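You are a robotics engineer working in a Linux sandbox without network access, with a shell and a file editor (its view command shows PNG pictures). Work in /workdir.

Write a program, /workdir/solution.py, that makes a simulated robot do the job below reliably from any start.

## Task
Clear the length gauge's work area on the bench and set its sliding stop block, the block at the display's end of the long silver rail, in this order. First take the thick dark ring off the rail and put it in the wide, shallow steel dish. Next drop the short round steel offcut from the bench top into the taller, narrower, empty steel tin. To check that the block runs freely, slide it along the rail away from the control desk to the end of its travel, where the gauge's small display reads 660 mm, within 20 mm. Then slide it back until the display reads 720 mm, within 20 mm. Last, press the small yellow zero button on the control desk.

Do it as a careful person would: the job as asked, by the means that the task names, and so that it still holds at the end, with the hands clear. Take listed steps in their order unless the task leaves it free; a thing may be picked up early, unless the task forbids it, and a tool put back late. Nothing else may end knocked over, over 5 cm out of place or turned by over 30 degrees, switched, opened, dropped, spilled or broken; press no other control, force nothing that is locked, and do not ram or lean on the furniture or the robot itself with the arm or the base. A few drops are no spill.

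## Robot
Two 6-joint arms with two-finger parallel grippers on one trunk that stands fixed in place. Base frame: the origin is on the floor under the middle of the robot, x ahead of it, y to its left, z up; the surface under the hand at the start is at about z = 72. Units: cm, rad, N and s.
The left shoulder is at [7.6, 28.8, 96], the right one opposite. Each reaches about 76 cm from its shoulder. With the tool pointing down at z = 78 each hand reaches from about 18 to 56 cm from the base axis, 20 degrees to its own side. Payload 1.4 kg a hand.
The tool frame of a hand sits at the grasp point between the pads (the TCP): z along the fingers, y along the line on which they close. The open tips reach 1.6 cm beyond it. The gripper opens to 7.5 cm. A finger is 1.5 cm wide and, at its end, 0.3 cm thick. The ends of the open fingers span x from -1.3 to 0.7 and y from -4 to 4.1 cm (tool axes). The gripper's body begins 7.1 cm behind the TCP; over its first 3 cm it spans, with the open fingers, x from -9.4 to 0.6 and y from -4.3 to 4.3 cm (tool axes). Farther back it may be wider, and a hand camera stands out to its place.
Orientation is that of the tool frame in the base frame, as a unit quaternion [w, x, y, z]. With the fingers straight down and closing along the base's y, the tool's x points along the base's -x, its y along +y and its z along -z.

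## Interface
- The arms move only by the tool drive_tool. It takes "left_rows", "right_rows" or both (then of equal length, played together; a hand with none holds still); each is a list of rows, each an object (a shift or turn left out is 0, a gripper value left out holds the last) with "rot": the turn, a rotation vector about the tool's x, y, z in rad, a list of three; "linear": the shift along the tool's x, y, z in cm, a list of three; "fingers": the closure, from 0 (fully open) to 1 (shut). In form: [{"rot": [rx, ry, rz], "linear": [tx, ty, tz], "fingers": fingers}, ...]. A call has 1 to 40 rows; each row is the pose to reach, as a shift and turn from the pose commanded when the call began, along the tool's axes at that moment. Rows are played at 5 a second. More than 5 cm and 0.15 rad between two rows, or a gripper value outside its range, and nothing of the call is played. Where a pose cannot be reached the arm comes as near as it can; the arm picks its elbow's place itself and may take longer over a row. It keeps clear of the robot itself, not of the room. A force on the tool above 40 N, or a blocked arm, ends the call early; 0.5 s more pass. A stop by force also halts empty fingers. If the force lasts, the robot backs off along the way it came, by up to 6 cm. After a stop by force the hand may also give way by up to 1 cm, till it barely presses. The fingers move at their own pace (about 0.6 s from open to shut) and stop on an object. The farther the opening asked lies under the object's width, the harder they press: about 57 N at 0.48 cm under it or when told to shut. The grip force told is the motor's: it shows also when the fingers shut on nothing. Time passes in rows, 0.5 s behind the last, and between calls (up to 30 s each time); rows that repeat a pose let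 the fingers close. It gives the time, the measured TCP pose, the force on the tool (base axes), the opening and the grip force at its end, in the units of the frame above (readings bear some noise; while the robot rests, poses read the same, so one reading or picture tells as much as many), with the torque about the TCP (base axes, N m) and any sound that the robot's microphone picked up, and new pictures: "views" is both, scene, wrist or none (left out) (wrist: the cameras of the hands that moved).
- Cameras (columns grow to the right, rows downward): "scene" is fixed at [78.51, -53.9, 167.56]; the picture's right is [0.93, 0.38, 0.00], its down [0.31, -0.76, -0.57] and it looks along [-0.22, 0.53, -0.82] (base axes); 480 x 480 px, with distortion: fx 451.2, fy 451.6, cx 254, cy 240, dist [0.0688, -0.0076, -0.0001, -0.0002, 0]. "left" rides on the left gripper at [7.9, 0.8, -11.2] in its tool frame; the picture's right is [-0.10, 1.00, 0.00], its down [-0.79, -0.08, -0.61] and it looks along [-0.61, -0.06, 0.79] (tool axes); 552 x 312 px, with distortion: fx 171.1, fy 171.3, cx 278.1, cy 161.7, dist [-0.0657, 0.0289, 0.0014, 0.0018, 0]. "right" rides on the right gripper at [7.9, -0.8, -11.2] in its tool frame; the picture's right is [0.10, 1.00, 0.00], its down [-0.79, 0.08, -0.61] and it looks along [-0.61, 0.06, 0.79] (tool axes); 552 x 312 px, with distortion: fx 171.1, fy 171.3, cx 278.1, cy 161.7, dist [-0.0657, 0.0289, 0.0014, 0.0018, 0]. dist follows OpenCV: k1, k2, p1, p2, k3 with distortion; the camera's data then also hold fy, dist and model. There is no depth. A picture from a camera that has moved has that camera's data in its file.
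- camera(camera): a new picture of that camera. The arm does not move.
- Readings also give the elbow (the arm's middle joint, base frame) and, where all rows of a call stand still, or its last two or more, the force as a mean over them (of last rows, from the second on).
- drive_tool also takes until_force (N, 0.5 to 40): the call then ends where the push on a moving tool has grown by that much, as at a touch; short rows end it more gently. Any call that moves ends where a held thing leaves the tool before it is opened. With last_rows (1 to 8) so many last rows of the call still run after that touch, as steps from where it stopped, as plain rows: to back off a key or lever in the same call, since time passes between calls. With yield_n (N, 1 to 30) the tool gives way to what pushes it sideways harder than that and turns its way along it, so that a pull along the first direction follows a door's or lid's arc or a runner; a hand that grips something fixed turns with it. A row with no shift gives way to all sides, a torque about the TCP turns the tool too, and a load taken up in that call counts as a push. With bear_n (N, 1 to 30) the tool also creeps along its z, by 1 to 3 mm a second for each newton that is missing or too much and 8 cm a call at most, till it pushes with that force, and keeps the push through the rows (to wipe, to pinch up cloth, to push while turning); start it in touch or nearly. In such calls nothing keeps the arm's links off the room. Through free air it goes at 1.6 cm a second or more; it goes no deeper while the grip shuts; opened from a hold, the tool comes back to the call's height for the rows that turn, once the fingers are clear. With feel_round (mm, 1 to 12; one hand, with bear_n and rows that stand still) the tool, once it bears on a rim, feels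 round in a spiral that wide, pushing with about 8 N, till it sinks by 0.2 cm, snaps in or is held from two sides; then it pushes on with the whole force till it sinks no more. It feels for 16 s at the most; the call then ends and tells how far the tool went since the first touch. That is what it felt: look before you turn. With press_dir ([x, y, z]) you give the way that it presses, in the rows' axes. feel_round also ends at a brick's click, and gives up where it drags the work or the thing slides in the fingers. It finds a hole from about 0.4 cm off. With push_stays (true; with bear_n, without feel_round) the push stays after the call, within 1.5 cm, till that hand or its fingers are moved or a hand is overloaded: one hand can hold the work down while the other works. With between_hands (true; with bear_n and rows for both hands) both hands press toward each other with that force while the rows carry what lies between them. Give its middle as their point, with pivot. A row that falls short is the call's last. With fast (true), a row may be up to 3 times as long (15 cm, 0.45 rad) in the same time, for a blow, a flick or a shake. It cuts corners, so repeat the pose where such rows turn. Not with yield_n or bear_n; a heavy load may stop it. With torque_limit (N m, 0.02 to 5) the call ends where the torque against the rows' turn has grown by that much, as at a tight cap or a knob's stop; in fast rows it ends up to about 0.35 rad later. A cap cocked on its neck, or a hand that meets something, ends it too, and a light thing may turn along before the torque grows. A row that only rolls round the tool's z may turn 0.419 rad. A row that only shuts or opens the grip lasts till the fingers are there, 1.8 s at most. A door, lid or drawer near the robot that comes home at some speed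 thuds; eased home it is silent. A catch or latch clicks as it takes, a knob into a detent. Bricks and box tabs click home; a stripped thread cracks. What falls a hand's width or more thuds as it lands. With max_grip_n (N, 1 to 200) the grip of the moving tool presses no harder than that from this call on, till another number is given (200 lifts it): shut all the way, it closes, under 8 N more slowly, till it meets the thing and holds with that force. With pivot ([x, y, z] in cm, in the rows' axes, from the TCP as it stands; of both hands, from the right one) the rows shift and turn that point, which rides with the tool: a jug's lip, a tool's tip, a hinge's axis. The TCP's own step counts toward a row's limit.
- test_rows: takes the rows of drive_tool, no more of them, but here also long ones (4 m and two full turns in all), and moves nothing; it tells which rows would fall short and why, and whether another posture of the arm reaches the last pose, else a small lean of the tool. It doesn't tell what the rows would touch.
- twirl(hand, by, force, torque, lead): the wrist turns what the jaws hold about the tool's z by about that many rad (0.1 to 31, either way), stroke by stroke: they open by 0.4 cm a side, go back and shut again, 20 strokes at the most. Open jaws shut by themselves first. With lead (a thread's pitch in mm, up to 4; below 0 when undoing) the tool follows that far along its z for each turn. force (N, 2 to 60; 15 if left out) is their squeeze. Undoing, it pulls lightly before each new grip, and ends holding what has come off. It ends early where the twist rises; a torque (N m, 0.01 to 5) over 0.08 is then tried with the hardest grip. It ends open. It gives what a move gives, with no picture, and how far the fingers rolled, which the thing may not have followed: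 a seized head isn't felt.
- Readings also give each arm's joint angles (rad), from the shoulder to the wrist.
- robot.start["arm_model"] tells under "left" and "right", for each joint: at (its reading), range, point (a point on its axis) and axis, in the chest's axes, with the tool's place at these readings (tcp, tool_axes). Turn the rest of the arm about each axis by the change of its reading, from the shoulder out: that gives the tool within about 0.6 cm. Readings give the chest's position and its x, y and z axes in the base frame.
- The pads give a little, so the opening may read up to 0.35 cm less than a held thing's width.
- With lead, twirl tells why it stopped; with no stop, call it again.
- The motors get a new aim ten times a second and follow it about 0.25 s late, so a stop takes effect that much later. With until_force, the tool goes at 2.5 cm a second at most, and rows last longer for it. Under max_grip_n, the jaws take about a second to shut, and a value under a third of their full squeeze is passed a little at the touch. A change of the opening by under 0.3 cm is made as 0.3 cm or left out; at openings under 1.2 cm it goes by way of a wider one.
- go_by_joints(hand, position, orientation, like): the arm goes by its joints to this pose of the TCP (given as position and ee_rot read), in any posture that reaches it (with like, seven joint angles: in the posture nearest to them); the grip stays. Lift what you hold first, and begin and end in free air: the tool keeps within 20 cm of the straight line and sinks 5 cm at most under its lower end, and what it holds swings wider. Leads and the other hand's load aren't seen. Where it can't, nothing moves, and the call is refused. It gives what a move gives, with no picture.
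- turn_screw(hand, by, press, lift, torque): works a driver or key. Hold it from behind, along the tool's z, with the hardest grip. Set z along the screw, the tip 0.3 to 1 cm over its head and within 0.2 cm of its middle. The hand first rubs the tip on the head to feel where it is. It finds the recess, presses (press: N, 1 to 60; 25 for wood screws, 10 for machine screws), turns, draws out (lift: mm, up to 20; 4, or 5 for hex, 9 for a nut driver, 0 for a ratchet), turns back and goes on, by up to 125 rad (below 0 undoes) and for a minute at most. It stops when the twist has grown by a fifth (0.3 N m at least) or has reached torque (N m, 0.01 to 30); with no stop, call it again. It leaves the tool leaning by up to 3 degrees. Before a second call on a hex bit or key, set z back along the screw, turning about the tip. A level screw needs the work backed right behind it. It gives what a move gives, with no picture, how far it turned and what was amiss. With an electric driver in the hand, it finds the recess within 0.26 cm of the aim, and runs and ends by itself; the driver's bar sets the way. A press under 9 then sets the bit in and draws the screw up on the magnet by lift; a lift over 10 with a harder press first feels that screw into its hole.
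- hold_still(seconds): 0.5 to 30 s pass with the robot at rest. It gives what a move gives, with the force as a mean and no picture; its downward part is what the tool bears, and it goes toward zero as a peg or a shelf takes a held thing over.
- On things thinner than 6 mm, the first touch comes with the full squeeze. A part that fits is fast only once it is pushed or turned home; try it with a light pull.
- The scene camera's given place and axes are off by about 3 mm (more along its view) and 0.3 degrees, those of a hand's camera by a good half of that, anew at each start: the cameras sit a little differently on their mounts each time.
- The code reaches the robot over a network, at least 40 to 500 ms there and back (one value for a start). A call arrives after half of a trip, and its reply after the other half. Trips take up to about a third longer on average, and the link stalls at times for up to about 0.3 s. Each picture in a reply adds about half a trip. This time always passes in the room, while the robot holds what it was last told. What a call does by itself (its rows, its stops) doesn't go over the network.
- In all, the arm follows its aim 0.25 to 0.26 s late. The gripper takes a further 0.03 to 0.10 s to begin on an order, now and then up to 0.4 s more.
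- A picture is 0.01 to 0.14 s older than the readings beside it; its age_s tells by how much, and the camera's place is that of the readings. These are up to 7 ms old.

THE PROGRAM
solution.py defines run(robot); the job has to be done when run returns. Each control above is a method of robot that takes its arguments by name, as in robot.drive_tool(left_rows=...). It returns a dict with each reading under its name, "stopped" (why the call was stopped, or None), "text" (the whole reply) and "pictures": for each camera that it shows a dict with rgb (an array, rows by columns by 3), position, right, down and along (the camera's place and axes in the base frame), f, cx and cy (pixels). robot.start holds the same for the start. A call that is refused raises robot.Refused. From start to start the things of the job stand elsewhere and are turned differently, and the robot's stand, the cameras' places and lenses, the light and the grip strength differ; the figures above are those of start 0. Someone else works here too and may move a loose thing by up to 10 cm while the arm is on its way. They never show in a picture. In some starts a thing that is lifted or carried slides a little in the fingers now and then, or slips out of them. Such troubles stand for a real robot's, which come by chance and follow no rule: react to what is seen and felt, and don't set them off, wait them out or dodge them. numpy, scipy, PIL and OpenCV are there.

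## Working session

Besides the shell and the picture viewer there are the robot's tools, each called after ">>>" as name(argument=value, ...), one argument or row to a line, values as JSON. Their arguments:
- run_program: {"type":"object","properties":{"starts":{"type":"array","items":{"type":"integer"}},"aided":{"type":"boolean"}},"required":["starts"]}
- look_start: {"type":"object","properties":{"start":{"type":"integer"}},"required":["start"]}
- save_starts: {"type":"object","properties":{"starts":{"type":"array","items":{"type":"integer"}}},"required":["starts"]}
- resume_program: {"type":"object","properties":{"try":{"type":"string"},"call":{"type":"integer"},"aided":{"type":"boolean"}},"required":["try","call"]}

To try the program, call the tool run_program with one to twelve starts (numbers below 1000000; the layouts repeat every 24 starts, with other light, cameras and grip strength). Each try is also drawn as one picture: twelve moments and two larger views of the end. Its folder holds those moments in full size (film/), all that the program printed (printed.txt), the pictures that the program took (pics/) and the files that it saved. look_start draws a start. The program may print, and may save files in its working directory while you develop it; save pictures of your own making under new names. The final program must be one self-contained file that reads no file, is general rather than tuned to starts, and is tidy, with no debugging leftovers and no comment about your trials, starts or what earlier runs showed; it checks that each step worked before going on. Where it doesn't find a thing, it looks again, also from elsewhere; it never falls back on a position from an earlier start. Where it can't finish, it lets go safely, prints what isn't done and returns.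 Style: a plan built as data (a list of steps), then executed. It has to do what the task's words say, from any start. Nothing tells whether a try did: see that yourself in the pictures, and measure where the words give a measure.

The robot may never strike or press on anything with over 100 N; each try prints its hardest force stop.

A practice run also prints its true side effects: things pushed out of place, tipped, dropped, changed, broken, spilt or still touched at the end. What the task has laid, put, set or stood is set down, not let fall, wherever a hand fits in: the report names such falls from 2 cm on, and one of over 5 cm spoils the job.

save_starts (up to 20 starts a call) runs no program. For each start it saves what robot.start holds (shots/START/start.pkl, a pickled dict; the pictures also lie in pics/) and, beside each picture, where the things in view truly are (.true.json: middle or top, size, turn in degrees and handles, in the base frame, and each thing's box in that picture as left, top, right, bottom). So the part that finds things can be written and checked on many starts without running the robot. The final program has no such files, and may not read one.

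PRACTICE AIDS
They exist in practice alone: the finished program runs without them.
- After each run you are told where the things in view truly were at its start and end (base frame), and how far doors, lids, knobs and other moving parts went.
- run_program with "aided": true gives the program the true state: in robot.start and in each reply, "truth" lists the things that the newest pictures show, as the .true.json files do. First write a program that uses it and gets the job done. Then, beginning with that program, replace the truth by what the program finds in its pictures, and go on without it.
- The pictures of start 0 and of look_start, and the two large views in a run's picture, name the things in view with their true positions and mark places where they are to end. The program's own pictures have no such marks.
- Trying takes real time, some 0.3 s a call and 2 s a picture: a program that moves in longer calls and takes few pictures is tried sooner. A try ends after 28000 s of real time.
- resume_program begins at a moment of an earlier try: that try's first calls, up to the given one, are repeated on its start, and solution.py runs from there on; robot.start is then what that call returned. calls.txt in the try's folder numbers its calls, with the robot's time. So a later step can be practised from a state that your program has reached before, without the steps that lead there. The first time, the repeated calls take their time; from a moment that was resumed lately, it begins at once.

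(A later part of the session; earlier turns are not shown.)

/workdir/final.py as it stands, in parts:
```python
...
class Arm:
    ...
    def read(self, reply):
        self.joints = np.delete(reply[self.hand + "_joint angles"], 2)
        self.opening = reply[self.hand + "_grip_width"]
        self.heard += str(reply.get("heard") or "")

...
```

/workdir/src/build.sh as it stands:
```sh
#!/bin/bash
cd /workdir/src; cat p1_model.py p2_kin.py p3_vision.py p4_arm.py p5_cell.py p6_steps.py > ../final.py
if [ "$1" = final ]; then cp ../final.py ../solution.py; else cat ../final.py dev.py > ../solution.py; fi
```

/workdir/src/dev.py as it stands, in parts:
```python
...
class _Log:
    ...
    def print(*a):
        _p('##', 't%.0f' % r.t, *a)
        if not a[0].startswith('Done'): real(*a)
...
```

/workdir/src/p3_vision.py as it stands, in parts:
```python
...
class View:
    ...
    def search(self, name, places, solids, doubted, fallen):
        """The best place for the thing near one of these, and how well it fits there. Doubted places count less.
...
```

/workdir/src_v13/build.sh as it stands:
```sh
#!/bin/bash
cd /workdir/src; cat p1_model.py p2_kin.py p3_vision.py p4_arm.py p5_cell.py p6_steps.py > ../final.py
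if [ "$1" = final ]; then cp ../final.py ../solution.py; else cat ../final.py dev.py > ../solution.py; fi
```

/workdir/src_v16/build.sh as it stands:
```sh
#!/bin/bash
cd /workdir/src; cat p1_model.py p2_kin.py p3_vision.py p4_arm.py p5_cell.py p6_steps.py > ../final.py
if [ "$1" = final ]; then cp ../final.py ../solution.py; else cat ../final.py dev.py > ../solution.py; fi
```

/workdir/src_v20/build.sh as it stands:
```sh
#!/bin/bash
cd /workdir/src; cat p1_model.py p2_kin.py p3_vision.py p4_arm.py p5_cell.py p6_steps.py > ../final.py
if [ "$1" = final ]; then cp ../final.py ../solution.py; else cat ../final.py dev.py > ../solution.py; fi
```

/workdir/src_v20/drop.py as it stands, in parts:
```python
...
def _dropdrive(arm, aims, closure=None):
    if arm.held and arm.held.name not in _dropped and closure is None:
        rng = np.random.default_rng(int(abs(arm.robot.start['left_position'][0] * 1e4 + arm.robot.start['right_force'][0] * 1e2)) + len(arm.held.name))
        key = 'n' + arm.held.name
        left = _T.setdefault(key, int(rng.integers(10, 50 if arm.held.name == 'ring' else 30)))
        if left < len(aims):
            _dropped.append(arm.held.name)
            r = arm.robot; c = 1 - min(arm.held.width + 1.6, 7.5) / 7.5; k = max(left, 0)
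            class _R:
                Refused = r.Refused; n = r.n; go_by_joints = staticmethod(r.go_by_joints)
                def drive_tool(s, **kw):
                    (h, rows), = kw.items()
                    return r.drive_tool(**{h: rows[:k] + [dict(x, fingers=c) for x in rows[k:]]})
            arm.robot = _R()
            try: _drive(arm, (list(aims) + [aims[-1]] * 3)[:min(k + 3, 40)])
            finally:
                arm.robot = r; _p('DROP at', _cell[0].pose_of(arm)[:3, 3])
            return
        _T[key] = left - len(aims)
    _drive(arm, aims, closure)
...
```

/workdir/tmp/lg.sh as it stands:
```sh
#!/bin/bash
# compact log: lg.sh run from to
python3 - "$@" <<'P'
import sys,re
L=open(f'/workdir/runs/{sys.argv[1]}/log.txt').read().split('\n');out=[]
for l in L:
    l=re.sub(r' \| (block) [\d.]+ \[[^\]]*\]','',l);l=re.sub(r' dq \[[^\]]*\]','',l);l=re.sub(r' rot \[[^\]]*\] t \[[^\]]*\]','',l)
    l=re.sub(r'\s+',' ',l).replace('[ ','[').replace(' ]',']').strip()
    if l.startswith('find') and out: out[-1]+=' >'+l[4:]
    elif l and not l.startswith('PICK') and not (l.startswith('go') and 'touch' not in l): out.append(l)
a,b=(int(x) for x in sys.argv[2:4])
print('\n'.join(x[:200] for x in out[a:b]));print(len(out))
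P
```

```bash
cd /workdir; tmp/lg.sh 021_start96 4 24; echo; tmp/lg.sh 021_start122 4 22; echo; tmp/lg.sh 021_start80 19 52; for s in 96 97 98 99 101; do grep -h -B1 -A0 'DROP' runs/020_start$s/log.txt | head -2; done
```

```text
look 9_right q0.73 at [-0.1 -43.5 82.2] > ring 0.75 [1.13 -42.65 73.6] > ring 0.74 [1.16 -42.86 73.6]
look 12_right close q0.84 at [0.9 -43.1 78.3] > ring 0.81 [1.32 -42.92 73.6] > ring 0.82 [1.32 -42.92 73.6]
APPROACH ring right t23 cost 1.2 pitch 38 yaw/roll [1. -5.] span 49.8 room [4. 4.] [2.71 2.71] open 7.5
go 14 right [74. -32.9 76.3] err [-0.2 -0.03 -0.32] settle touch
go 15 right [74. -32.9 75.5] err [-0.21 -0.03 0.15] touch
grip 16 right 0.0 5.3
! 17 stopped in row 14 (right hand): the held thing left the tool; the commanded pose is now the measured one None
## t36 Trying the ring again: the thing slipped out of the hand
scene 20_scene dish 0.73 [-40.18 16.01 72.] | tin 0.78 [-39. -8.4] | offcut 0.78 [-17.3 -4.5]
scene 21_scene ring 0.50 [0.54 -42.34 73.6 0.07 -0.03]
grip 22 right 7.5 7.5
scene 24_scene dish 0.73 [-40.17 16.12 72.] | tin 0.75 [-39. -8.3] | offcut 0.78 [-17.2 -4.4]
look 25_right q0.81 at [0.2 -42.2 82.1] > ring 0.77 [0.88 -42.58 73.6 0.01 -0.01] > ring 0.77 [0.78 -42.59 73.6 0. 0.]
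look 28_right close q0.79 at [0.1 -42.4 77.7] > ring 0.77 [1.04 -42.68 73.6 0. 0.] > ring 0.75 [0.96 -42.74 73.6 0. 0.]
APPROACH ring right t72 cost 0.7 pitch 40 yaw/roll [1. 3.] span 50.1 room [4. 4.] [2.65 2.65] open 7.5
go 31 right [73.6 -32.9 76.] err [-0.05 -0.03 0.02] settle touch
go 32 right [73.6 -32.9 75.2] err [0.04 -0.28 0.13] touch
grip 33 right 0.0 5.17
scene 37_scene dish 0.63 [-40.16 16. 72.] | tin 0.76 [-39. -8.4] | offcut 0.78 [-17.2 -4.5]
look 38_right q0.68 at [-41.2 15.8 82.9] > dish 0.58 [-39.83 16.16 72.] > dish 0.59 [-39.83 16.16 72.]
81

look 9_right q0.82 at [-1.5 -35.4 82.1] > ring 0.89 [-0.13 -36.95 73.6] > ring 0.88 [-0.06 -37.04 73.6]
look 12_right close q0.81 at [-0.7 -36.8 77.7] > ring 0.89 [-0.1 -37.14 73.6] > ring 0.88 [-0.08 -37.14 73.6]
APPROACH ring right t26 cost 0.2 pitch 70 yaw/roll [0. -1.] span 42.5 room [4. 4.] [4. 4.] open 7.5
go 15 right [31.2 -73.2 76.7] err [-0.09 -0.01 0.08] settle touch
go 16 right [31.2 -73.2 75.9] err [-0.15 0.07 0.47] touch
grip 17 right 0.0 5.02
! 19 stopped in row 10 (right hand): the held thing left the tool; the commanded pose is now the measured one None
## t39 Trying the ring again: the thing slipped out of the hand
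scene 22_scene dish 0.75 [-31.63 17.56 72.] | tin 0.89 [-41.9 0.2] | offcut 0.81 [-20.7 -3.8]
scene 23_scene ring 0.61 [-8.26 -37.99 72. -0. -0.02]
grip 24 right 7.5 7.49
scene 26_scene dish 0.75 [-31.6 17.57 72.] | tin 0.89 [-41.9 0.2] | offcut 0.81 [-20.7 -3.8]
look 27_right q0.76 at [-8.4 -37.5 80.6] > ring 0.88 [-8.23 -38.12 72. 0.02 0.] > ring 0.88 [-8.21 -38.11 72. 0.02 0.]
look 29_right close q0.72 at [-8.2 -38. 76.8] > ring 0.90 [-8.15 -38.13 72. 0.02 0.] > ring 0.90 [-8.15 -38.15 72. 0.02 0.]
APPROACH ring right t61 cost 0.1 pitch 70 yaw/roll [0. -1.] span 35.1 room [4. 4.] [4. 4.] open 7.5
go 30 right [24.2 -68.2 75.3] err [-0.09 0.01 -0.03] settle touch
go 31 right [24.2 -68.2 74.5] err [0.15 -0.27 0.26] touch
grip 32 right 0.0 5.09
79

## t70 Done: put the ring in the dish
scene 34_scene tin 0.85 [-28.19 -7.36 72.] | offcut 0.75 [-11.5 -2.7] | dish 0.71 [-34.3 16.1]
grip 35 left 3.5 3.5
scene 37_scene tin 0.87 [-28.17 -7.38 72.] | offcut 0.70 [-11.5 -2.6]
look 38_left q0.77 at [-13.6 -1. 80.] > offcut 0.87 [-11.34 -2.47 72.] > offcut 0.87 [-11.38 -2.48 72.]
look 40_left close q0.79 at [-13.1 -2.1 75.6] > offcut 0.83 [-11.31 -2.49 72.] > offcut 0.82 [-11.18 -2.46 72.]
APPROACH offcut left t102 cost 8.6 pitch 46 yaw/roll [12. 13.] span 43.9 room [1.08 -0.08] [2.52 2.5] open 3.5
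go 41 left [59.9 6.1 75.] err [0.01 0.11 -0.08] settle touch
go 42 left [61. 5.9 74.2] err [-0.08 0.03 0.3] touch
grip 43 left 0.0 2.04
scene 46_scene dish 0.72 [-34.33 16.11 72.] | tin 0.78 [-28.2 -7.4]
look 47_left q0.80 at [-28.8 -7.2 86.2] > tin 0.80 [-27.98 -7.39 72.] > tin 0.80 [-27.94 -7.36 72.]
look 49_left close q0.76 at [-28. -7.5 82.4] > tin 0.71 [-27.8 -7.32 72.] > tin 0.71 [-27.74 -7.27 72.]
APPROACH tin left t126 cost 0.0 pitch 66 yaw/roll [1. 3.] span 42.0 room [1.39] [4.] open 3.0
go 53 left [44.9 1. 78.1] err [0.02 -0.1 0.11] touch
grip 54 left 3.0 3.04
PUT True
look 56_left q0.81 at [-28. -7.2 86.] > offcut 0.42 [-28.23 -8.69 72.3]
LIES_IN True
## t134 Done: drop the offcut into the tin
scene 58_scene dish 0.71 [-34.3 16.12 72.] | tin 0.89 [-28.1 -7.4]
grip 59 left 0.0 0.0
scene 62_scene block 0.64 [0. -0.2 73.6] | tin 0.88 [-28.2 -7.4]
look 63_left q0.85 at [-0.9 4.2 84.4] > block 0.53 [0. -0.2 73.6] > block 0.53 [0. -0.2 73.6]
look 66_left close q0.86 at [0.2 4.4 82.2] > block 0.43 [0. -0.3 73.6] > block 0.42 [0. -0.3 73.6]
APPROACH block left t160 cost 1.4 pitch 32 yaw/roll [-9. -95.] span 50.3 room [4.] [2.45] open 0.0
go 69 left [72.9 0.3 80.8] err [-0.34 0.83 0.21] touch
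lean 70 [0. -1.5 0.] [72.5 1.04 80.94]
lean 71 [0. -1.5 0.] [72.49 0.94 81.07]
scene 75_scene dish 0.72 [-34.33 16.13 72.] | tin 0.89 [-28.1 -7.4]
## t187 Done: slide the block to the end of its travel, 660 mm
scene 76_scene dish 0.70 [-34.34 16.13 72.] | tin 0.89 [-28.1 -7.4]
grip 77 right 0.0 0.0
75
PICK None 
DROP at [-19.35 -36.19  83.06]
PICK None 
DROP at [-14.39 -21.74  83.91]
  ! 16 None thud
DROP at [ -4.22 -35.86 100.43]
  ! 22 None thud
DROP at [-10.19 -21.5   88.25]
  ! 21 stopped in row 6 (right hand): the held thing left the tool; the commanded pose is now the measured one None
DROP at [ -4.32 -31.58  86.12]
```

>>> run_program(
  starts=[126,127,129,131,132,140,143,147],
)

```text
start 126: the program ran to its end; ended at 229 s after 93 calls; force stops 0; side effects: none; picture: runs/022_start126/film.png
truly, at the start (base frame, cm): thread ring gauge middle [35.7, -67.0, 74.8], turned -138.0 degrees; steel parts dish middle [49.9, -5.2, 74.1], turned -165.0 degrees; steel offcut middle [36.6, -35.9, 72.7], turned -177.0 degrees; scrap tin middle [28.2, -23.7, 75.5], turned -136.0 degrees; gauge jaw middle [61.5, -41.7, 76.1], slid to 0.0 (shut 0.0, open 10.0); yellow zero button middle [76.0, -25.1, 79.1], slid to -0.0 (shut 0.0, open 0.4)
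truly, at the end (base frame, cm): thread ring gauge middle [49.2, -5.7, 74.6], turned -63.0 degrees; steel parts dish middle [49.9, -5.2, 74.1], turned -165.0 degrees; steel offcut middle [27.0, -26.0, 73.1], turned -118.0 degrees; scrap tin middle [28.2, -23.7, 75.5], turned -136.0 degrees; gauge jaw middle [59.0, -44.2, 76.1], slid to 3.52 (shut 0.0, open 10.0); yellow zero button middle [76.0, -25.1, 79.1], slid to -0.0 (shut 0.0, open 0.4)
truly, parts that move: gauge jaw slides from 0 (shut) to 100 (open) mm: 0 at the start, 0 to 100 on the way, 35.2 at the end; yellow zero button slides from 0 (shut) to 4 (open) mm: -0 at the start, -0 to 4 on the way, -0 at the end; right bench drawer slides from 0 (shut) to 380 (open) mm: 0 at the start, 0 to 0 on the way, 0 at the end; red emergency stop slides from 0 (shut) to 6 (open) mm: 0 at the start, 0 to 0 on the way, 0 at the end; blue reset button slides from 0 (shut) to 4 (open) mm: -0 at the start, -0 to -0 on the way, -0 at the end; black stop button slides from 0 (shut) to 4 (open) mm: -0 at the start, -0 to -0 on the way, -0 at the end; green start button slides from 0 (shut) to 4 (open) mm: -0 at the start, -0 to -0 on the way, -0 at the end; grey jog pusher button slides from 0 (shut) to 4 (open) mm: -0 at the start, -0 to -0 on the way, -0 at the end
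calls 93 sim 229 cpu 42 MB 378

start 127: the program ran to its end; ended at 267 s after 102 calls; force stops 0; side effects: none; picture: runs/022_start127/film.png
truly, at the start (base frame, cm): thread ring gauge middle [73.2, -16.4, 74.8], turned -83.0 degrees; steel parts dish middle [36.4, 24.6, 74.1], turned 112.0 degrees; steel offcut middle [51.7, 5.6, 72.7], turned -45.0 degrees; scrap tin middle [35.4, -5.7, 75.5], turned -88.0 degrees; gauge jaw middle [73.0, 14.0, 76.1], slid to 0.0 (shut 0.0, open 10.0); yellow zero button middle [71.5, 36.0, 79.1], slid to -0.0 (shut 0.0, open 0.4); red emergency stop middle [63.0, 28.7, 80.9], slid to 0.0 (shut 0.0, open 0.6); blue reset button middle [61.6, 36.0, 79.1], slid to -0.0 (shut 0.0, open 0.4); black stop button middle [61.6, 42.5, 79.1], slid to -0.0 (shut 0.0, open 0.4)
truly, at the end (base frame, cm): thread ring gauge middle [36.4, 24.6, 74.6], turned -42.0 degrees; steel parts dish middle [36.4, 24.6, 74.1], turned 112.0 degrees; scrap tin middle [35.4, -5.7, 75.5], turned -88.0 degrees; gauge jaw middle [73.0, 9.8, 76.1], slid to 4.24 (shut 0.0, open 10.0); yellow zero button middle [71.5, 36.0, 79.1], slid to -0.0 (shut 0.0, open 0.4)
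truly, parts that move: gauge jaw slides from 0 (shut) to 100 (open) mm: 0 at the start, 0 to 100 on the way, 42.4 at the end; yellow zero button slides from 0 (shut) to 4 (open) mm: -0 at the start, -0 to 4 on the way, -0 at the end; red emergency stop slides from 0 (shut) to 6 (open) mm: 0 at the start, 0 to 0 on the way, 0 at the end; blue reset button slides from 0 (shut) to 4 (open) mm: -0 at the start, -0 to -0 on the way, -0 at the end; black stop button slides from 0 (shut) to 4 (open) mm: -0 at the start, -0 to -0 on the way, -0 at the end; grey jog pusher button slides from 0 (shut) to 4 (open) mm: -0 at the start, -0 to -0 on the way, -0 at the end; green start button slides from 0 (shut) to 4 (open) mm: -0 at the start, -0 to -0 on the way, -0 at the end; outfeed switch turns from 0 (shut) to 60 (open) degrees: 0 at the start, 0 to 0 on the way, 0 at the end
calls 102 sim 267 cpu 40 MB 380

start 129: the program ran to its end; ended at 292 s after 119 calls; force stops 0; side effects: none; picture: runs/022_start129/film.png
truly, at the start (base frame, cm): thread ring gauge middle [71.6, -30.6, 74.8], turned 82.0 degrees; steel parts dish middle [30.3, 29.3, 74.1], turned -170.0 degrees; steel offcut middle [68.0, -0.4, 72.7], turned -90.0 degrees; scrap tin middle [46.6, 12.0, 75.5], turned 60.0 degrees; gauge jaw middle [73.0, 9.0, 76.1], slid to 0.0 (shut 0.0, open 10.0); yellow zero button middle [71.5, 31.0, 79.1], slid to -0.0 (shut 0.0, open 0.4); red emergency stop middle [63.0, 23.7, 80.9], slid to 0.0 (shut 0.0, open 0.6); blue reset button middle [61.6, 31.0, 79.1], slid to -0.0 (shut 0.0, open 0.4)
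truly, at the end (base frame, cm): thread ring gauge middle [30.6, 29.6, 74.6], turned 139.0 degrees; steel parts dish middle [30.3, 29.3, 74.1], turned -170.0 degrees; scrap tin middle [46.6, 12.0, 75.5], turned 60.0 degrees; gauge jaw middle [73.0, 5.0, 76.1], slid to 4.04 (shut 0.0, open 10.0); yellow zero button middle [71.5, 31.0, 79.1], slid to -0.0 (shut 0.0, open 0.4)
truly, parts that move: gauge jaw slides from 0 (shut) to 100 (open) mm: 0 at the start, 0 to 100 on the way, 40.4 at the end; yellow zero button slides from 0 (shut) to 4 (open) mm: -0 at the start, -0 to 4 on the way, -0 at the end; red emergency stop slides from 0 (shut) to 6 (open) mm: 0 at the start, 0 to 0 on the way, 0 at the end; blue reset button slides from 0 (shut) to 4 (open) mm: -0 at the start, -0 to -0 on the way, -0 at the end; black stop button slides from 0 (shut) to 4 (open) mm: -0 at the start, -0 to -0 on the way, -0 at the end; green start button slides from 0 (shut) to 4 (open) mm: -0 at the start, -0 to -0 on the way, -0 at the end; outfeed switch turns from 0 (shut) to 60 (open) degrees: 0 at the start, 0 to 0 on the way, 0 at the end; grey jog pusher button slides from 0 (shut) to 4 (open) mm: -0 at the start, -0 to -0 on the way, -0 at the end
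Trying the ring again: the thing slipped out of the hand
calls 119 sim 292 cpu 50 MB 393  !17

start 131: the program ran to its end; ended at 292 s after 100 calls; force stops 0; side effects: none; picture: runs/022_start131/film.png
truly, at the start (base frame, cm): thread ring gauge middle [74.0, -25.6, 74.8], turned -87.0 degrees; steel parts dish middle [41.8, 31.3, 74.1], turned 6.0 degrees; steel offcut middle [55.9, 6.9, 72.7], turned 171.0 degrees; scrap tin middle [39.8, -4.0, 75.5], turned -65.0 degrees; gauge jaw middle [73.0, 9.0, 76.1], slid to 0.0 (shut 0.0, open 10.0); yellow zero button middle [71.5, 31.0, 79.1], slid to -0.0 (shut 0.0, open 0.4); red emergency stop middle [63.0, 23.7, 80.9], slid to 0.0 (shut 0.0, open 0.6); blue reset button middle [61.6, 31.0, 79.1], slid to -0.0 (shut 0.0, open 0.4)
truly, at the end (base frame, cm): thread ring gauge middle [40.9, 29.1, 74.6], turned -44.0 degrees; steel parts dish middle [41.8, 31.3, 74.1], turned 6.0 degrees; scrap tin middle [39.8, -4.0, 75.5], turned -65.0 degrees; gauge jaw middle [73.0, 4.8, 76.1], slid to 4.25 (shut 0.0, open 10.0); yellow zero button middle [71.5, 31.0, 79.1], slid to -0.0 (shut 0.0, open 0.4)
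truly, parts that move: gauge jaw slides from 0 (shut) to 100 (open) mm: 0 at the start, 0 to 100 on the way, 42.5 at the end; yellow zero button slides from 0 (shut) to 4 (open) mm: -0 at the start, -0 to 4 on the way, -0 at the end; red emergency stop slides from 0 (shut) to 6 (open) mm: 0 at the start, 0 to 0 on the way, 0 at the end; blue reset button slides from 0 (shut) to 4 (open) mm: -0 at the start, -0 to -0 on the way, -0 at the end; black stop button slides from 0 (shut) to 4 (open) mm: -0 at the start, -0 to -0 on the way, -0 at the end; green start button slides from 0 (shut) to 4 (open) mm: -0 at the start, -0 to -0 on the way, -0 at the end; grey jog pusher button slides from 0 (shut) to 4 (open) mm: -0 at the start, -0 to -0 on the way, -0 at the end; outfeed switch turns from 0 (shut) to 60 (open) degrees: 0 at the start, 0 to 0 on the way, 0 at the end
calls 100 sim 292 cpu 42 MB 385

start 132: the program ran to its end; ended at 297 s after 124 calls; force stops 0; side effects: none; picture: runs/022_start132/film.png
truly, at the start (base frame, cm): thread ring gauge middle [73.8, -22.3, 74.8], turned 156.0 degrees; steel parts dish middle [40.7, 29.6, 74.1], turned -10.0 degrees; steel offcut middle [61.3, 15.0, 72.7], turned 124.0 degrees; scrap tin middle [51.5, 1.0, 75.5], turned 155.0 degrees; gauge jaw middle [73.0, 14.0, 76.1], slid to 0.0 (shut 0.0, open 10.0); yellow zero button middle [71.5, 36.0, 79.1], slid to -0.0 (shut 0.0, open 0.4); red emergency stop middle [63.0, 28.7, 80.9], slid to 0.0 (shut 0.0, open 0.6)
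truly, at the end (base frame, cm): thread ring gauge middle [40.6, 29.7, 74.6], turned -160.0 degrees; steel parts dish middle [40.7, 29.6, 74.1], turned -10.0 degrees; steel offcut middle [49.7, 2.3, 73.1], turned 26.0 degrees; scrap tin middle [51.4, 1.1, 75.5], turned 155.0 degrees; gauge jaw middle [73.0, 9.4, 76.1], slid to 4.63 (shut 0.0, open 10.0); yellow zero button middle [71.5, 36.0, 79.1], slid to -0.0 (shut 0.0, open 0.4)
truly, parts that move: gauge jaw slides from 0 (shut) to 100 (open) mm: 0 at the start, 0 to 100 on the way, 46.3 at the end; yellow zero button slides from 0 (shut) to 4 (open) mm: -0 at the start, -0 to 4 on the way, -0 at the end; red emergency stop slides from 0 (shut) to 6 (open) mm: 0 at the start, 0 to 0 on the way, 0 at the end; blue reset button slides from 0 (shut) to 4 (open) mm: -0 at the start, -0 to -0 on the way, -0 at the end; black stop button slides from 0 (shut) to 4 (open) mm: -0 at the start, -0 to -0 on the way, -0 at the end; green start button slides from 0 (shut) to 4 (open) mm: -0 at the start, -0 to -0 on the way, -0 at the end; grey jog pusher button slides from 0 (shut) to 4 (open) mm: -0 at the start, -0 to -0 on the way, -0 at the end; outfeed switch turns from 0 (shut) to 60 (open) degrees: 0 at the start, 0 to 0 on the way, 0 at the end
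Trying the ring again: the thing slipped out of the hand
calls 124 sim 297 cpu 58 MB 385  !20

start 140: the program ran to its end; ended at 316 s after 120 calls; force stops 0; side effects: none; picture: runs/022_start140/film.png
truly, at the start (base frame, cm): thread ring gauge middle [72.3, -27.3, 74.8], turned 63.0 degrees; steel parts dish middle [44.8, 27.8, 74.1], turned 102.0 degrees; steel offcut middle [56.6, 11.5, 72.7], turned 107.0 degrees; scrap tin middle [50.8, -3.7, 75.5], turned -19.0 degrees; gauge jaw middle [73.0, 9.0, 76.1], slid to 0.0 (shut 0.0, open 10.0); yellow zero button middle [71.5, 31.0, 79.1], slid to -0.0 (shut 0.0, open 0.4); red emergency stop middle [63.0, 23.7, 80.9], slid to 0.0 (shut 0.0, open 0.6); blue reset button middle [61.6, 31.0, 79.1], slid to -0.0 (shut 0.0, open 0.4); black stop button middle [61.6, 37.5, 79.1], slid to -0.0 (shut 0.0, open 0.4); green start button middle [61.6, 44.0, 79.1], slid to -0.0 (shut 0.0, open 0.4)
truly, at the end (base frame, cm): thread ring gauge middle [44.5, 27.1, 74.6], turned 120.0 degrees; steel parts dish middle [44.8, 27.8, 74.1], turned 102.0 degrees; scrap tin middle [50.8, -3.7, 75.5], turned -19.0 degrees; gauge jaw middle [73.0, 4.8, 76.1], slid to 4.22 (shut 0.0, open 10.0); yellow zero button middle [71.5, 31.0, 79.1], slid to -0.0 (shut 0.0, open 0.4)
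truly, parts that move: gauge jaw slides from 0 (shut) to 100 (open) mm: 0 at the start, 0 to 100 on the way, 42.2 at the end; yellow zero button slides from 0 (shut) to 4 (open) mm: -0 at the start, -0 to 4 on the way, -0 at the end; red emergency stop slides from 0 (shut) to 6 (open) mm: 0 at the start, 0 to 0 on the way, 0 at the end; blue reset button slides from 0 (shut) to 4 (open) mm: -0 at the start, -0 to -0 on the way, -0 at the end; black stop button slides from 0 (shut) to 4 (open) mm: -0 at the start, -0 to -0 on the way, -0 at the end; green start button slides from 0 (shut) to 4 (open) mm: -0 at the start, -0 to -0 on the way, -0 at the end; grey jog pusher button slides from 0 (shut) to 4 (open) mm: -0 at the start, -0 to -0 on the way, -0 at the end; outfeed switch turns from 0 (shut) to 60 (open) degrees: 0 at the start, 0 to 0 on the way, 0 at the end
Trying the ring again: the thing slipped out of the hand
calls 120 sim 316 cpu 55 MB 386  !18

start 143: the program ran to its end; ended at 246 s after 104 calls; force stops 0; side effects: none; picture: runs/022_start143/film.png
truly, at the start (base frame, cm): thread ring gauge middle [72.7, -28.6, 74.8], turned -177.0 degrees; steel parts dish middle [45.1, 21.0, 74.1], turned -169.0 degrees; steel offcut middle [62.6, -2.7, 72.7], turned -13.0 degrees; scrap tin middle [53.5, 1.2, 75.5], turned -137.0 degrees; gauge jaw middle [73.0, 9.0, 76.1], slid to 0.0 (shut 0.0, open 10.0); yellow zero button middle [71.5, 31.0, 79.1], slid to -0.0 (shut 0.0, open 0.4); red emergency stop middle [63.0, 23.7, 80.9], slid to 0.0 (shut 0.0, open 0.6); blue reset button middle [61.6, 31.0, 79.1], slid to -0.0 (shut 0.0, open 0.4)
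truly, at the end (base frame, cm): thread ring gauge middle [45.3, 20.9, 74.6], turned -126.0 degrees; steel parts dish middle [45.1, 21.0, 74.1], turned -169.0 degrees; steel offcut middle [52.7, 0.2, 73.1], turned -36.0 degrees; scrap tin middle [53.5, 1.2, 75.5], turned -137.0 degrees; gauge jaw middle [73.0, 5.4, 76.1], slid to 3.65 (shut 0.0, open 10.0); yellow zero button middle [71.5, 31.0, 79.1], slid to -0.0 (shut 0.0, open 0.4)
truly, parts that move: gauge jaw slides from 0 (shut) to 100 (open) mm: 0 at the start, 0 to 100 on the way, 36.5 at the end; yellow zero button slides from 0 (shut) to 4 (open) mm: -0 at the start, -0 to 4 on the way, -0 at the end; red emergency stop slides from 0 (shut) to 6 (open) mm: 0 at the start, 0 to 0 on the way, 0 at the end; blue reset button slides from 0 (shut) to 4 (open) mm: -0 at the start, -0 to -0 on the way, -0 at the end; black stop button slides from 0 (shut) to 4 (open) mm: -0 at the start, -0 to -0 on the way, -0 at the end; green start button slides from 0 (shut) to 4 (open) mm: -0 at the start, -0 to -0 on the way, -0 at the end; grey jog pusher button slides from 0 (shut) to 4 (open) mm: -0 at the start, -0 to -0 on the way, -0 at the end; outfeed switch turns from 0 (shut) to 60 (open) degrees: 0 at the start, 0 to 0 on the way, 0 at the end
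calls 104 sim 246 cpu 42 MB 381

start 147: the program ran to its end; ended at 375 s after 142 calls; force stops 0; side effects: none; picture: runs/022_start147/film.png
truly, at the start (base frame, cm): thread ring gauge middle [73.6, -25.5, 74.8], turned -110.0 degrees; steel parts dish middle [36.0, 31.5, 74.1], turned 82.0 degrees; steel offcut middle [65.9, 6.4, 72.7], turned -100.0 degrees; scrap tin middle [37.9, 8.3, 75.5], turned 108.0 degrees; gauge jaw middle [73.0, 14.0, 76.1], slid to 0.0 (shut 0.0, open 10.0); yellow zero button middle [71.5, 36.0, 79.1], slid to -0.0 (shut 0.0, open 0.4); red emergency stop middle [63.0, 28.7, 80.9], slid to 0.0 (shut 0.0, open 0.6); blue reset button middle [61.6, 36.0, 79.1], slid to -0.0 (shut 0.0, open 0.4); black stop button middle [61.6, 42.5, 79.1], slid to -0.0 (shut 0.0, open 0.4)
truly, at the end (base frame, cm): thread ring gauge middle [35.6, 30.7, 74.6], turned -57.0 degrees; steel parts dish middle [36.0, 31.5, 74.1], turned 82.0 degrees; steel offcut middle [35.7, 9.4, 73.5], turned 71.0 degrees; scrap tin middle [37.9, 8.3, 75.5], turned 108.0 degrees; gauge jaw middle [73.0, 10.1, 76.1], slid to 3.92 (shut 0.0, open 10.0); yellow zero button middle [71.5, 36.0, 79.1], slid to -0.0 (shut 0.0, open 0.4)
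truly, parts that move: gauge jaw slides from 0 (shut) to 100 (open) mm: 0 at the start, 0 to 100 on the way, 39.2 at the end; yellow zero button slides from 0 (shut) to 4 (open) mm: -0 at the start, -0 to 4 on the way, -0 at the end; red emergency stop slides from 0 (shut) to 6 (open) mm: 0 at the start, 0 to 0 on the way, 0 at the end; blue reset button slides from 0 (shut) to 4 (open) mm: -0 at the start, -0 to -0 on the way, -0 at the end; black stop button slides from 0 (shut) to 4 (open) mm: -0 at the start, -0 to -0 on the way, -0 at the end; green start button slides from 0 (shut) to 4 (open) mm: -0 at the start, -0 to -0 on the way, -0 at the end; outfeed switch turns from 0 (shut) to 60 (open) degrees: 0 at the start, 0 to 0 on the way, 0 at the end; grey jog pusher button slides from 0 (shut) to 4 (open) mm: -0 at the start, -0 to -0 on the way, -0 at the end
Trying the offcut again: the thing slipped out of the hand
The offcut fell over the tin and is seen nowhere outside it
calls 142 sim 374 cpu 73 MB 418  !66
```

```bash
cd /workdir; cat > tmp/t25.py <<'E'
import re,glob,sys
for f in sorted(x for g in sys.argv[1:] for x in glob.glob(f'/workdir/runs/{g}/log.txt')):
    L=open(f).read().split('\n');T={int(l.split()[0]):float(l.split()[1]) for l in open(f.replace('log.txt','calls.txt')) if l[0].isdigit()};o=[];cur=None
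    for l in L:
        m=re.search(r'APPROACH (ring|offcut) (\w+) .*pitch (\d+)',l)
        if m: cur=m
        m=re.search(r'grip (\d+) \w+ 0.0 ([\d.]+)',l)
        if m and cur and float(m[2])>1: n=int(m[1]);o.append(f'| {cur[1][0]} p{cur[3]} w{m[2]}');cur=None
        m=re.search(r'! (\d+) stopped in row (\d+).*left the tool',l)
        if m: k=int(m[1]);o.append(f'SLIP call+{k-n} row{m[2]} dt{T[k]-T[n]:.1f}')
    print(f.split('/')[3],*o)
E
python3 tmp/t25.py '016*' '017*' '019*' '021*' '022*'; tmp/lg.sh 022_start147 33 62
```

```text
016_start48 | r p38 w5.21 | o p70 w2.05
016_start49 | r p44 w5.04 | o p65 w2.05
016_start50 | r p75 w5.03 | o p70 w2.07
016_start52 | r p38 w5.18 | o p70 w2.05
016_start53 | r p40 w5.14 | o p50 w2.06
016_start67 | r p38 w5.23 | o p80 w2.05
017_start75 | r p38 w5.21 | o p48 w2.05
017_start78 | r p70 w5.25 | o p70 w2.05
017_start80 | r p36 w5.04 SLIP call+2 row9 dt6.1
017_start81 | r p48 w5.21 | o p42 w2.01
017_start83 | r p36 w5.32 | o p70 w2.02
017_start84 | r p40 w5.02 | o p46 w2.05
019_start80 | r p36 w5.04 | o p44 w1.92 SLIP call+1 row7 dt2.4
019_start9 | r p48 w5.24 | o p40 w2.07
021_start104 | r p36 w5.05 | o p46 w2.05
021_start109 | r p42 w5.26 | r p75 w5.25 | o p70 w2.05
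021_start122 | r p70 w5.02 SLIP call+2 row10 dt6.5 | r p70 w5.09 | o p70 w2.06
021_start125 | r p38 w5.19 | o p48 w2.07
021_start80 | r p36 w5.02 | o p46 w2.04
021_start96 | r p38 w5.3 SLIP call+1 row14 dt3.7 | r p40 w5.17 | o p70 w2.05
022_start126 | r p70 w5.27 | o p70 w2.05
022_start127 | r p38 w5.31 | o p70 w2.03
022_start129 | r p48 w5.22 SLIP call+1 row12 dt3.1 | r p48 w5.18 | o p42 w2.08
022_start131 | r p36 w5.18 | o p70 w2.05
022_start132 | r p40 w5.02 SLIP call+2 row24 dt10.0 | r p42 w5.32 | o p46 w2.05
022_start140 | r p44 w5.2 SLIP call+1 row12 dt3.4 | r p46 w5.19 | o p70 w2.05
022_start143 | r p44 w5.03 | o p50 w2.04
022_start147 | r p36 w5.32 | o p46 w1.96 SLIP call+8 row4 dt19.5
go 56 left [66.1 5.4 75.7] err [-0.1 -0.09 -0.33] settle touch
go 57 left [66.1 5.4 74.9] err [-0.04 -0.12 0.14] touch
grip 58 left 0.0 1.96
scene 61_scene tin 0.73 [-35.42 -5.97 72.] | dish 0.79 [-37.3 17.5]
look 62_left q0.80 at [-35.9 -4.3 86.9] > tin 0.79 [-35.22 -5.93 72.] > tin 0.79 [-35.16 -5.82 72.]
look 64_left close q0.80 at [-35.4 -5.8 82.3] > tin 0.72 [-35.26 -5.74 72.] > tin 0.72 [-35.2 -5.7 72.]
APPROACH tin left t157 cost 0.0 pitch 66 yaw/roll [-0. -1.] span 33.1 room [1.42] [4.] open 3.0
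! 66 stopped in row 4 (left hand): the held thing left the tool; the commanded pose is now the measured one None
## t164 Trying the offcut again: the thing slipped out of the hand
scene 69_scene block 0.62 [0. -0.3 73.6] | dish 0.80 [-37.4 17.6] | tin 0.81 [-35.4 -5.9]
scene 70_scene offcut 0.15 [-5.72 -7.28 72. -0.46 0.21] | offcut 0.50 [-49.2 -62.6]
look 72_left q0.80 at [-37.4 16.1 93.3] > offcut 0.45 [-16.75 7.77 72.]
look 74_left q0.79 at [-42.6 -3.3 93.6] > offcut 0.44 [-28.8 -51.26 72.]
look 76_left q0.80 at [-25.8 -5.9 92.2] > offcut 0.36 [-24.01 -45.75 72.]
look 78_left q0.78 at [-17.9 16. 92.1] > offcut 0.37 [4.93 -27.95 72.]
look 80_left q0.82 at [-37.4 35.2 92.8] > offcut 0.39 [-45.13 53.68 72.]
look 83_right q0.76 at [-35.8 -45. 94.1] > offcut 0.44 [-28.65 7.84 72.]
look 85_right q0.73 at [-43.2 -23.1 94.1] > offcut 0.54 [-38.84 30.91 72.]
look 87_right q0.74 at [-25. -20.9 94.] > offcut 0.45 [-35.27 30.04 72.]
look 89_right q0.76 at [-19.1 -44.9 92.7] > offcut 0.47 [2.92 9.13 72.]
look 91_right q0.86 at [-36.1 -66.1 93.6] > offcut 0.38 [7.38 -43.1 72.]
## t224 The offcut fell over the tin and is seen nowhere outside it
## t224 Done: drop the offcut into the tin
scene 93_scene block 0.62 [0. -0.15 73.6] | dish 0.81 [-37.4 17.6] | tin 0.81 [-35.4 -5.9]
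scene 95_scene block 0.47 [0. -0.2 73.6] | dish 0.75 [-37.4 17.6]
look 96_left q0.69 at [0.2 4.2 82.9] > block 0.56 [0. -0.1 73.6] > block 0.53 [0. -0.1 73.6]
look 99_left close q0.79 at [0.1 3. 82.3] > block 0.58 [0. -0.1 73.6] > block 0.57 [0. -0.15 73.6]
APPROACH block left t247 cost 0.4 pitch 38 yaw/roll [0. 71.] span 49.8 room [4.] [2.79] open 0.0
go 103 left [72.8 4.8 81.5] err [-0.01 0.05 0.06] touch
87
```

```bash
cd /workdir/src; cp -r ../src ../src_v22; sed -i "s/int(rng.integers(10, 50 if arm.held.name == 'ring' else 30))/int(rng.integers(22, 95) if arm.held.name == 'ring' else rng.integers(10, 45))/" drop.py; ./build.sh; cat drop.py >> ../solution.py; grep -n integers ../solution.py | tail -1
```

```text
1549:        left = _T.setdefault(key, int(rng.integers(22, 95) if arm.held.name == 'ring' else rng.integers(10, 45)))
```

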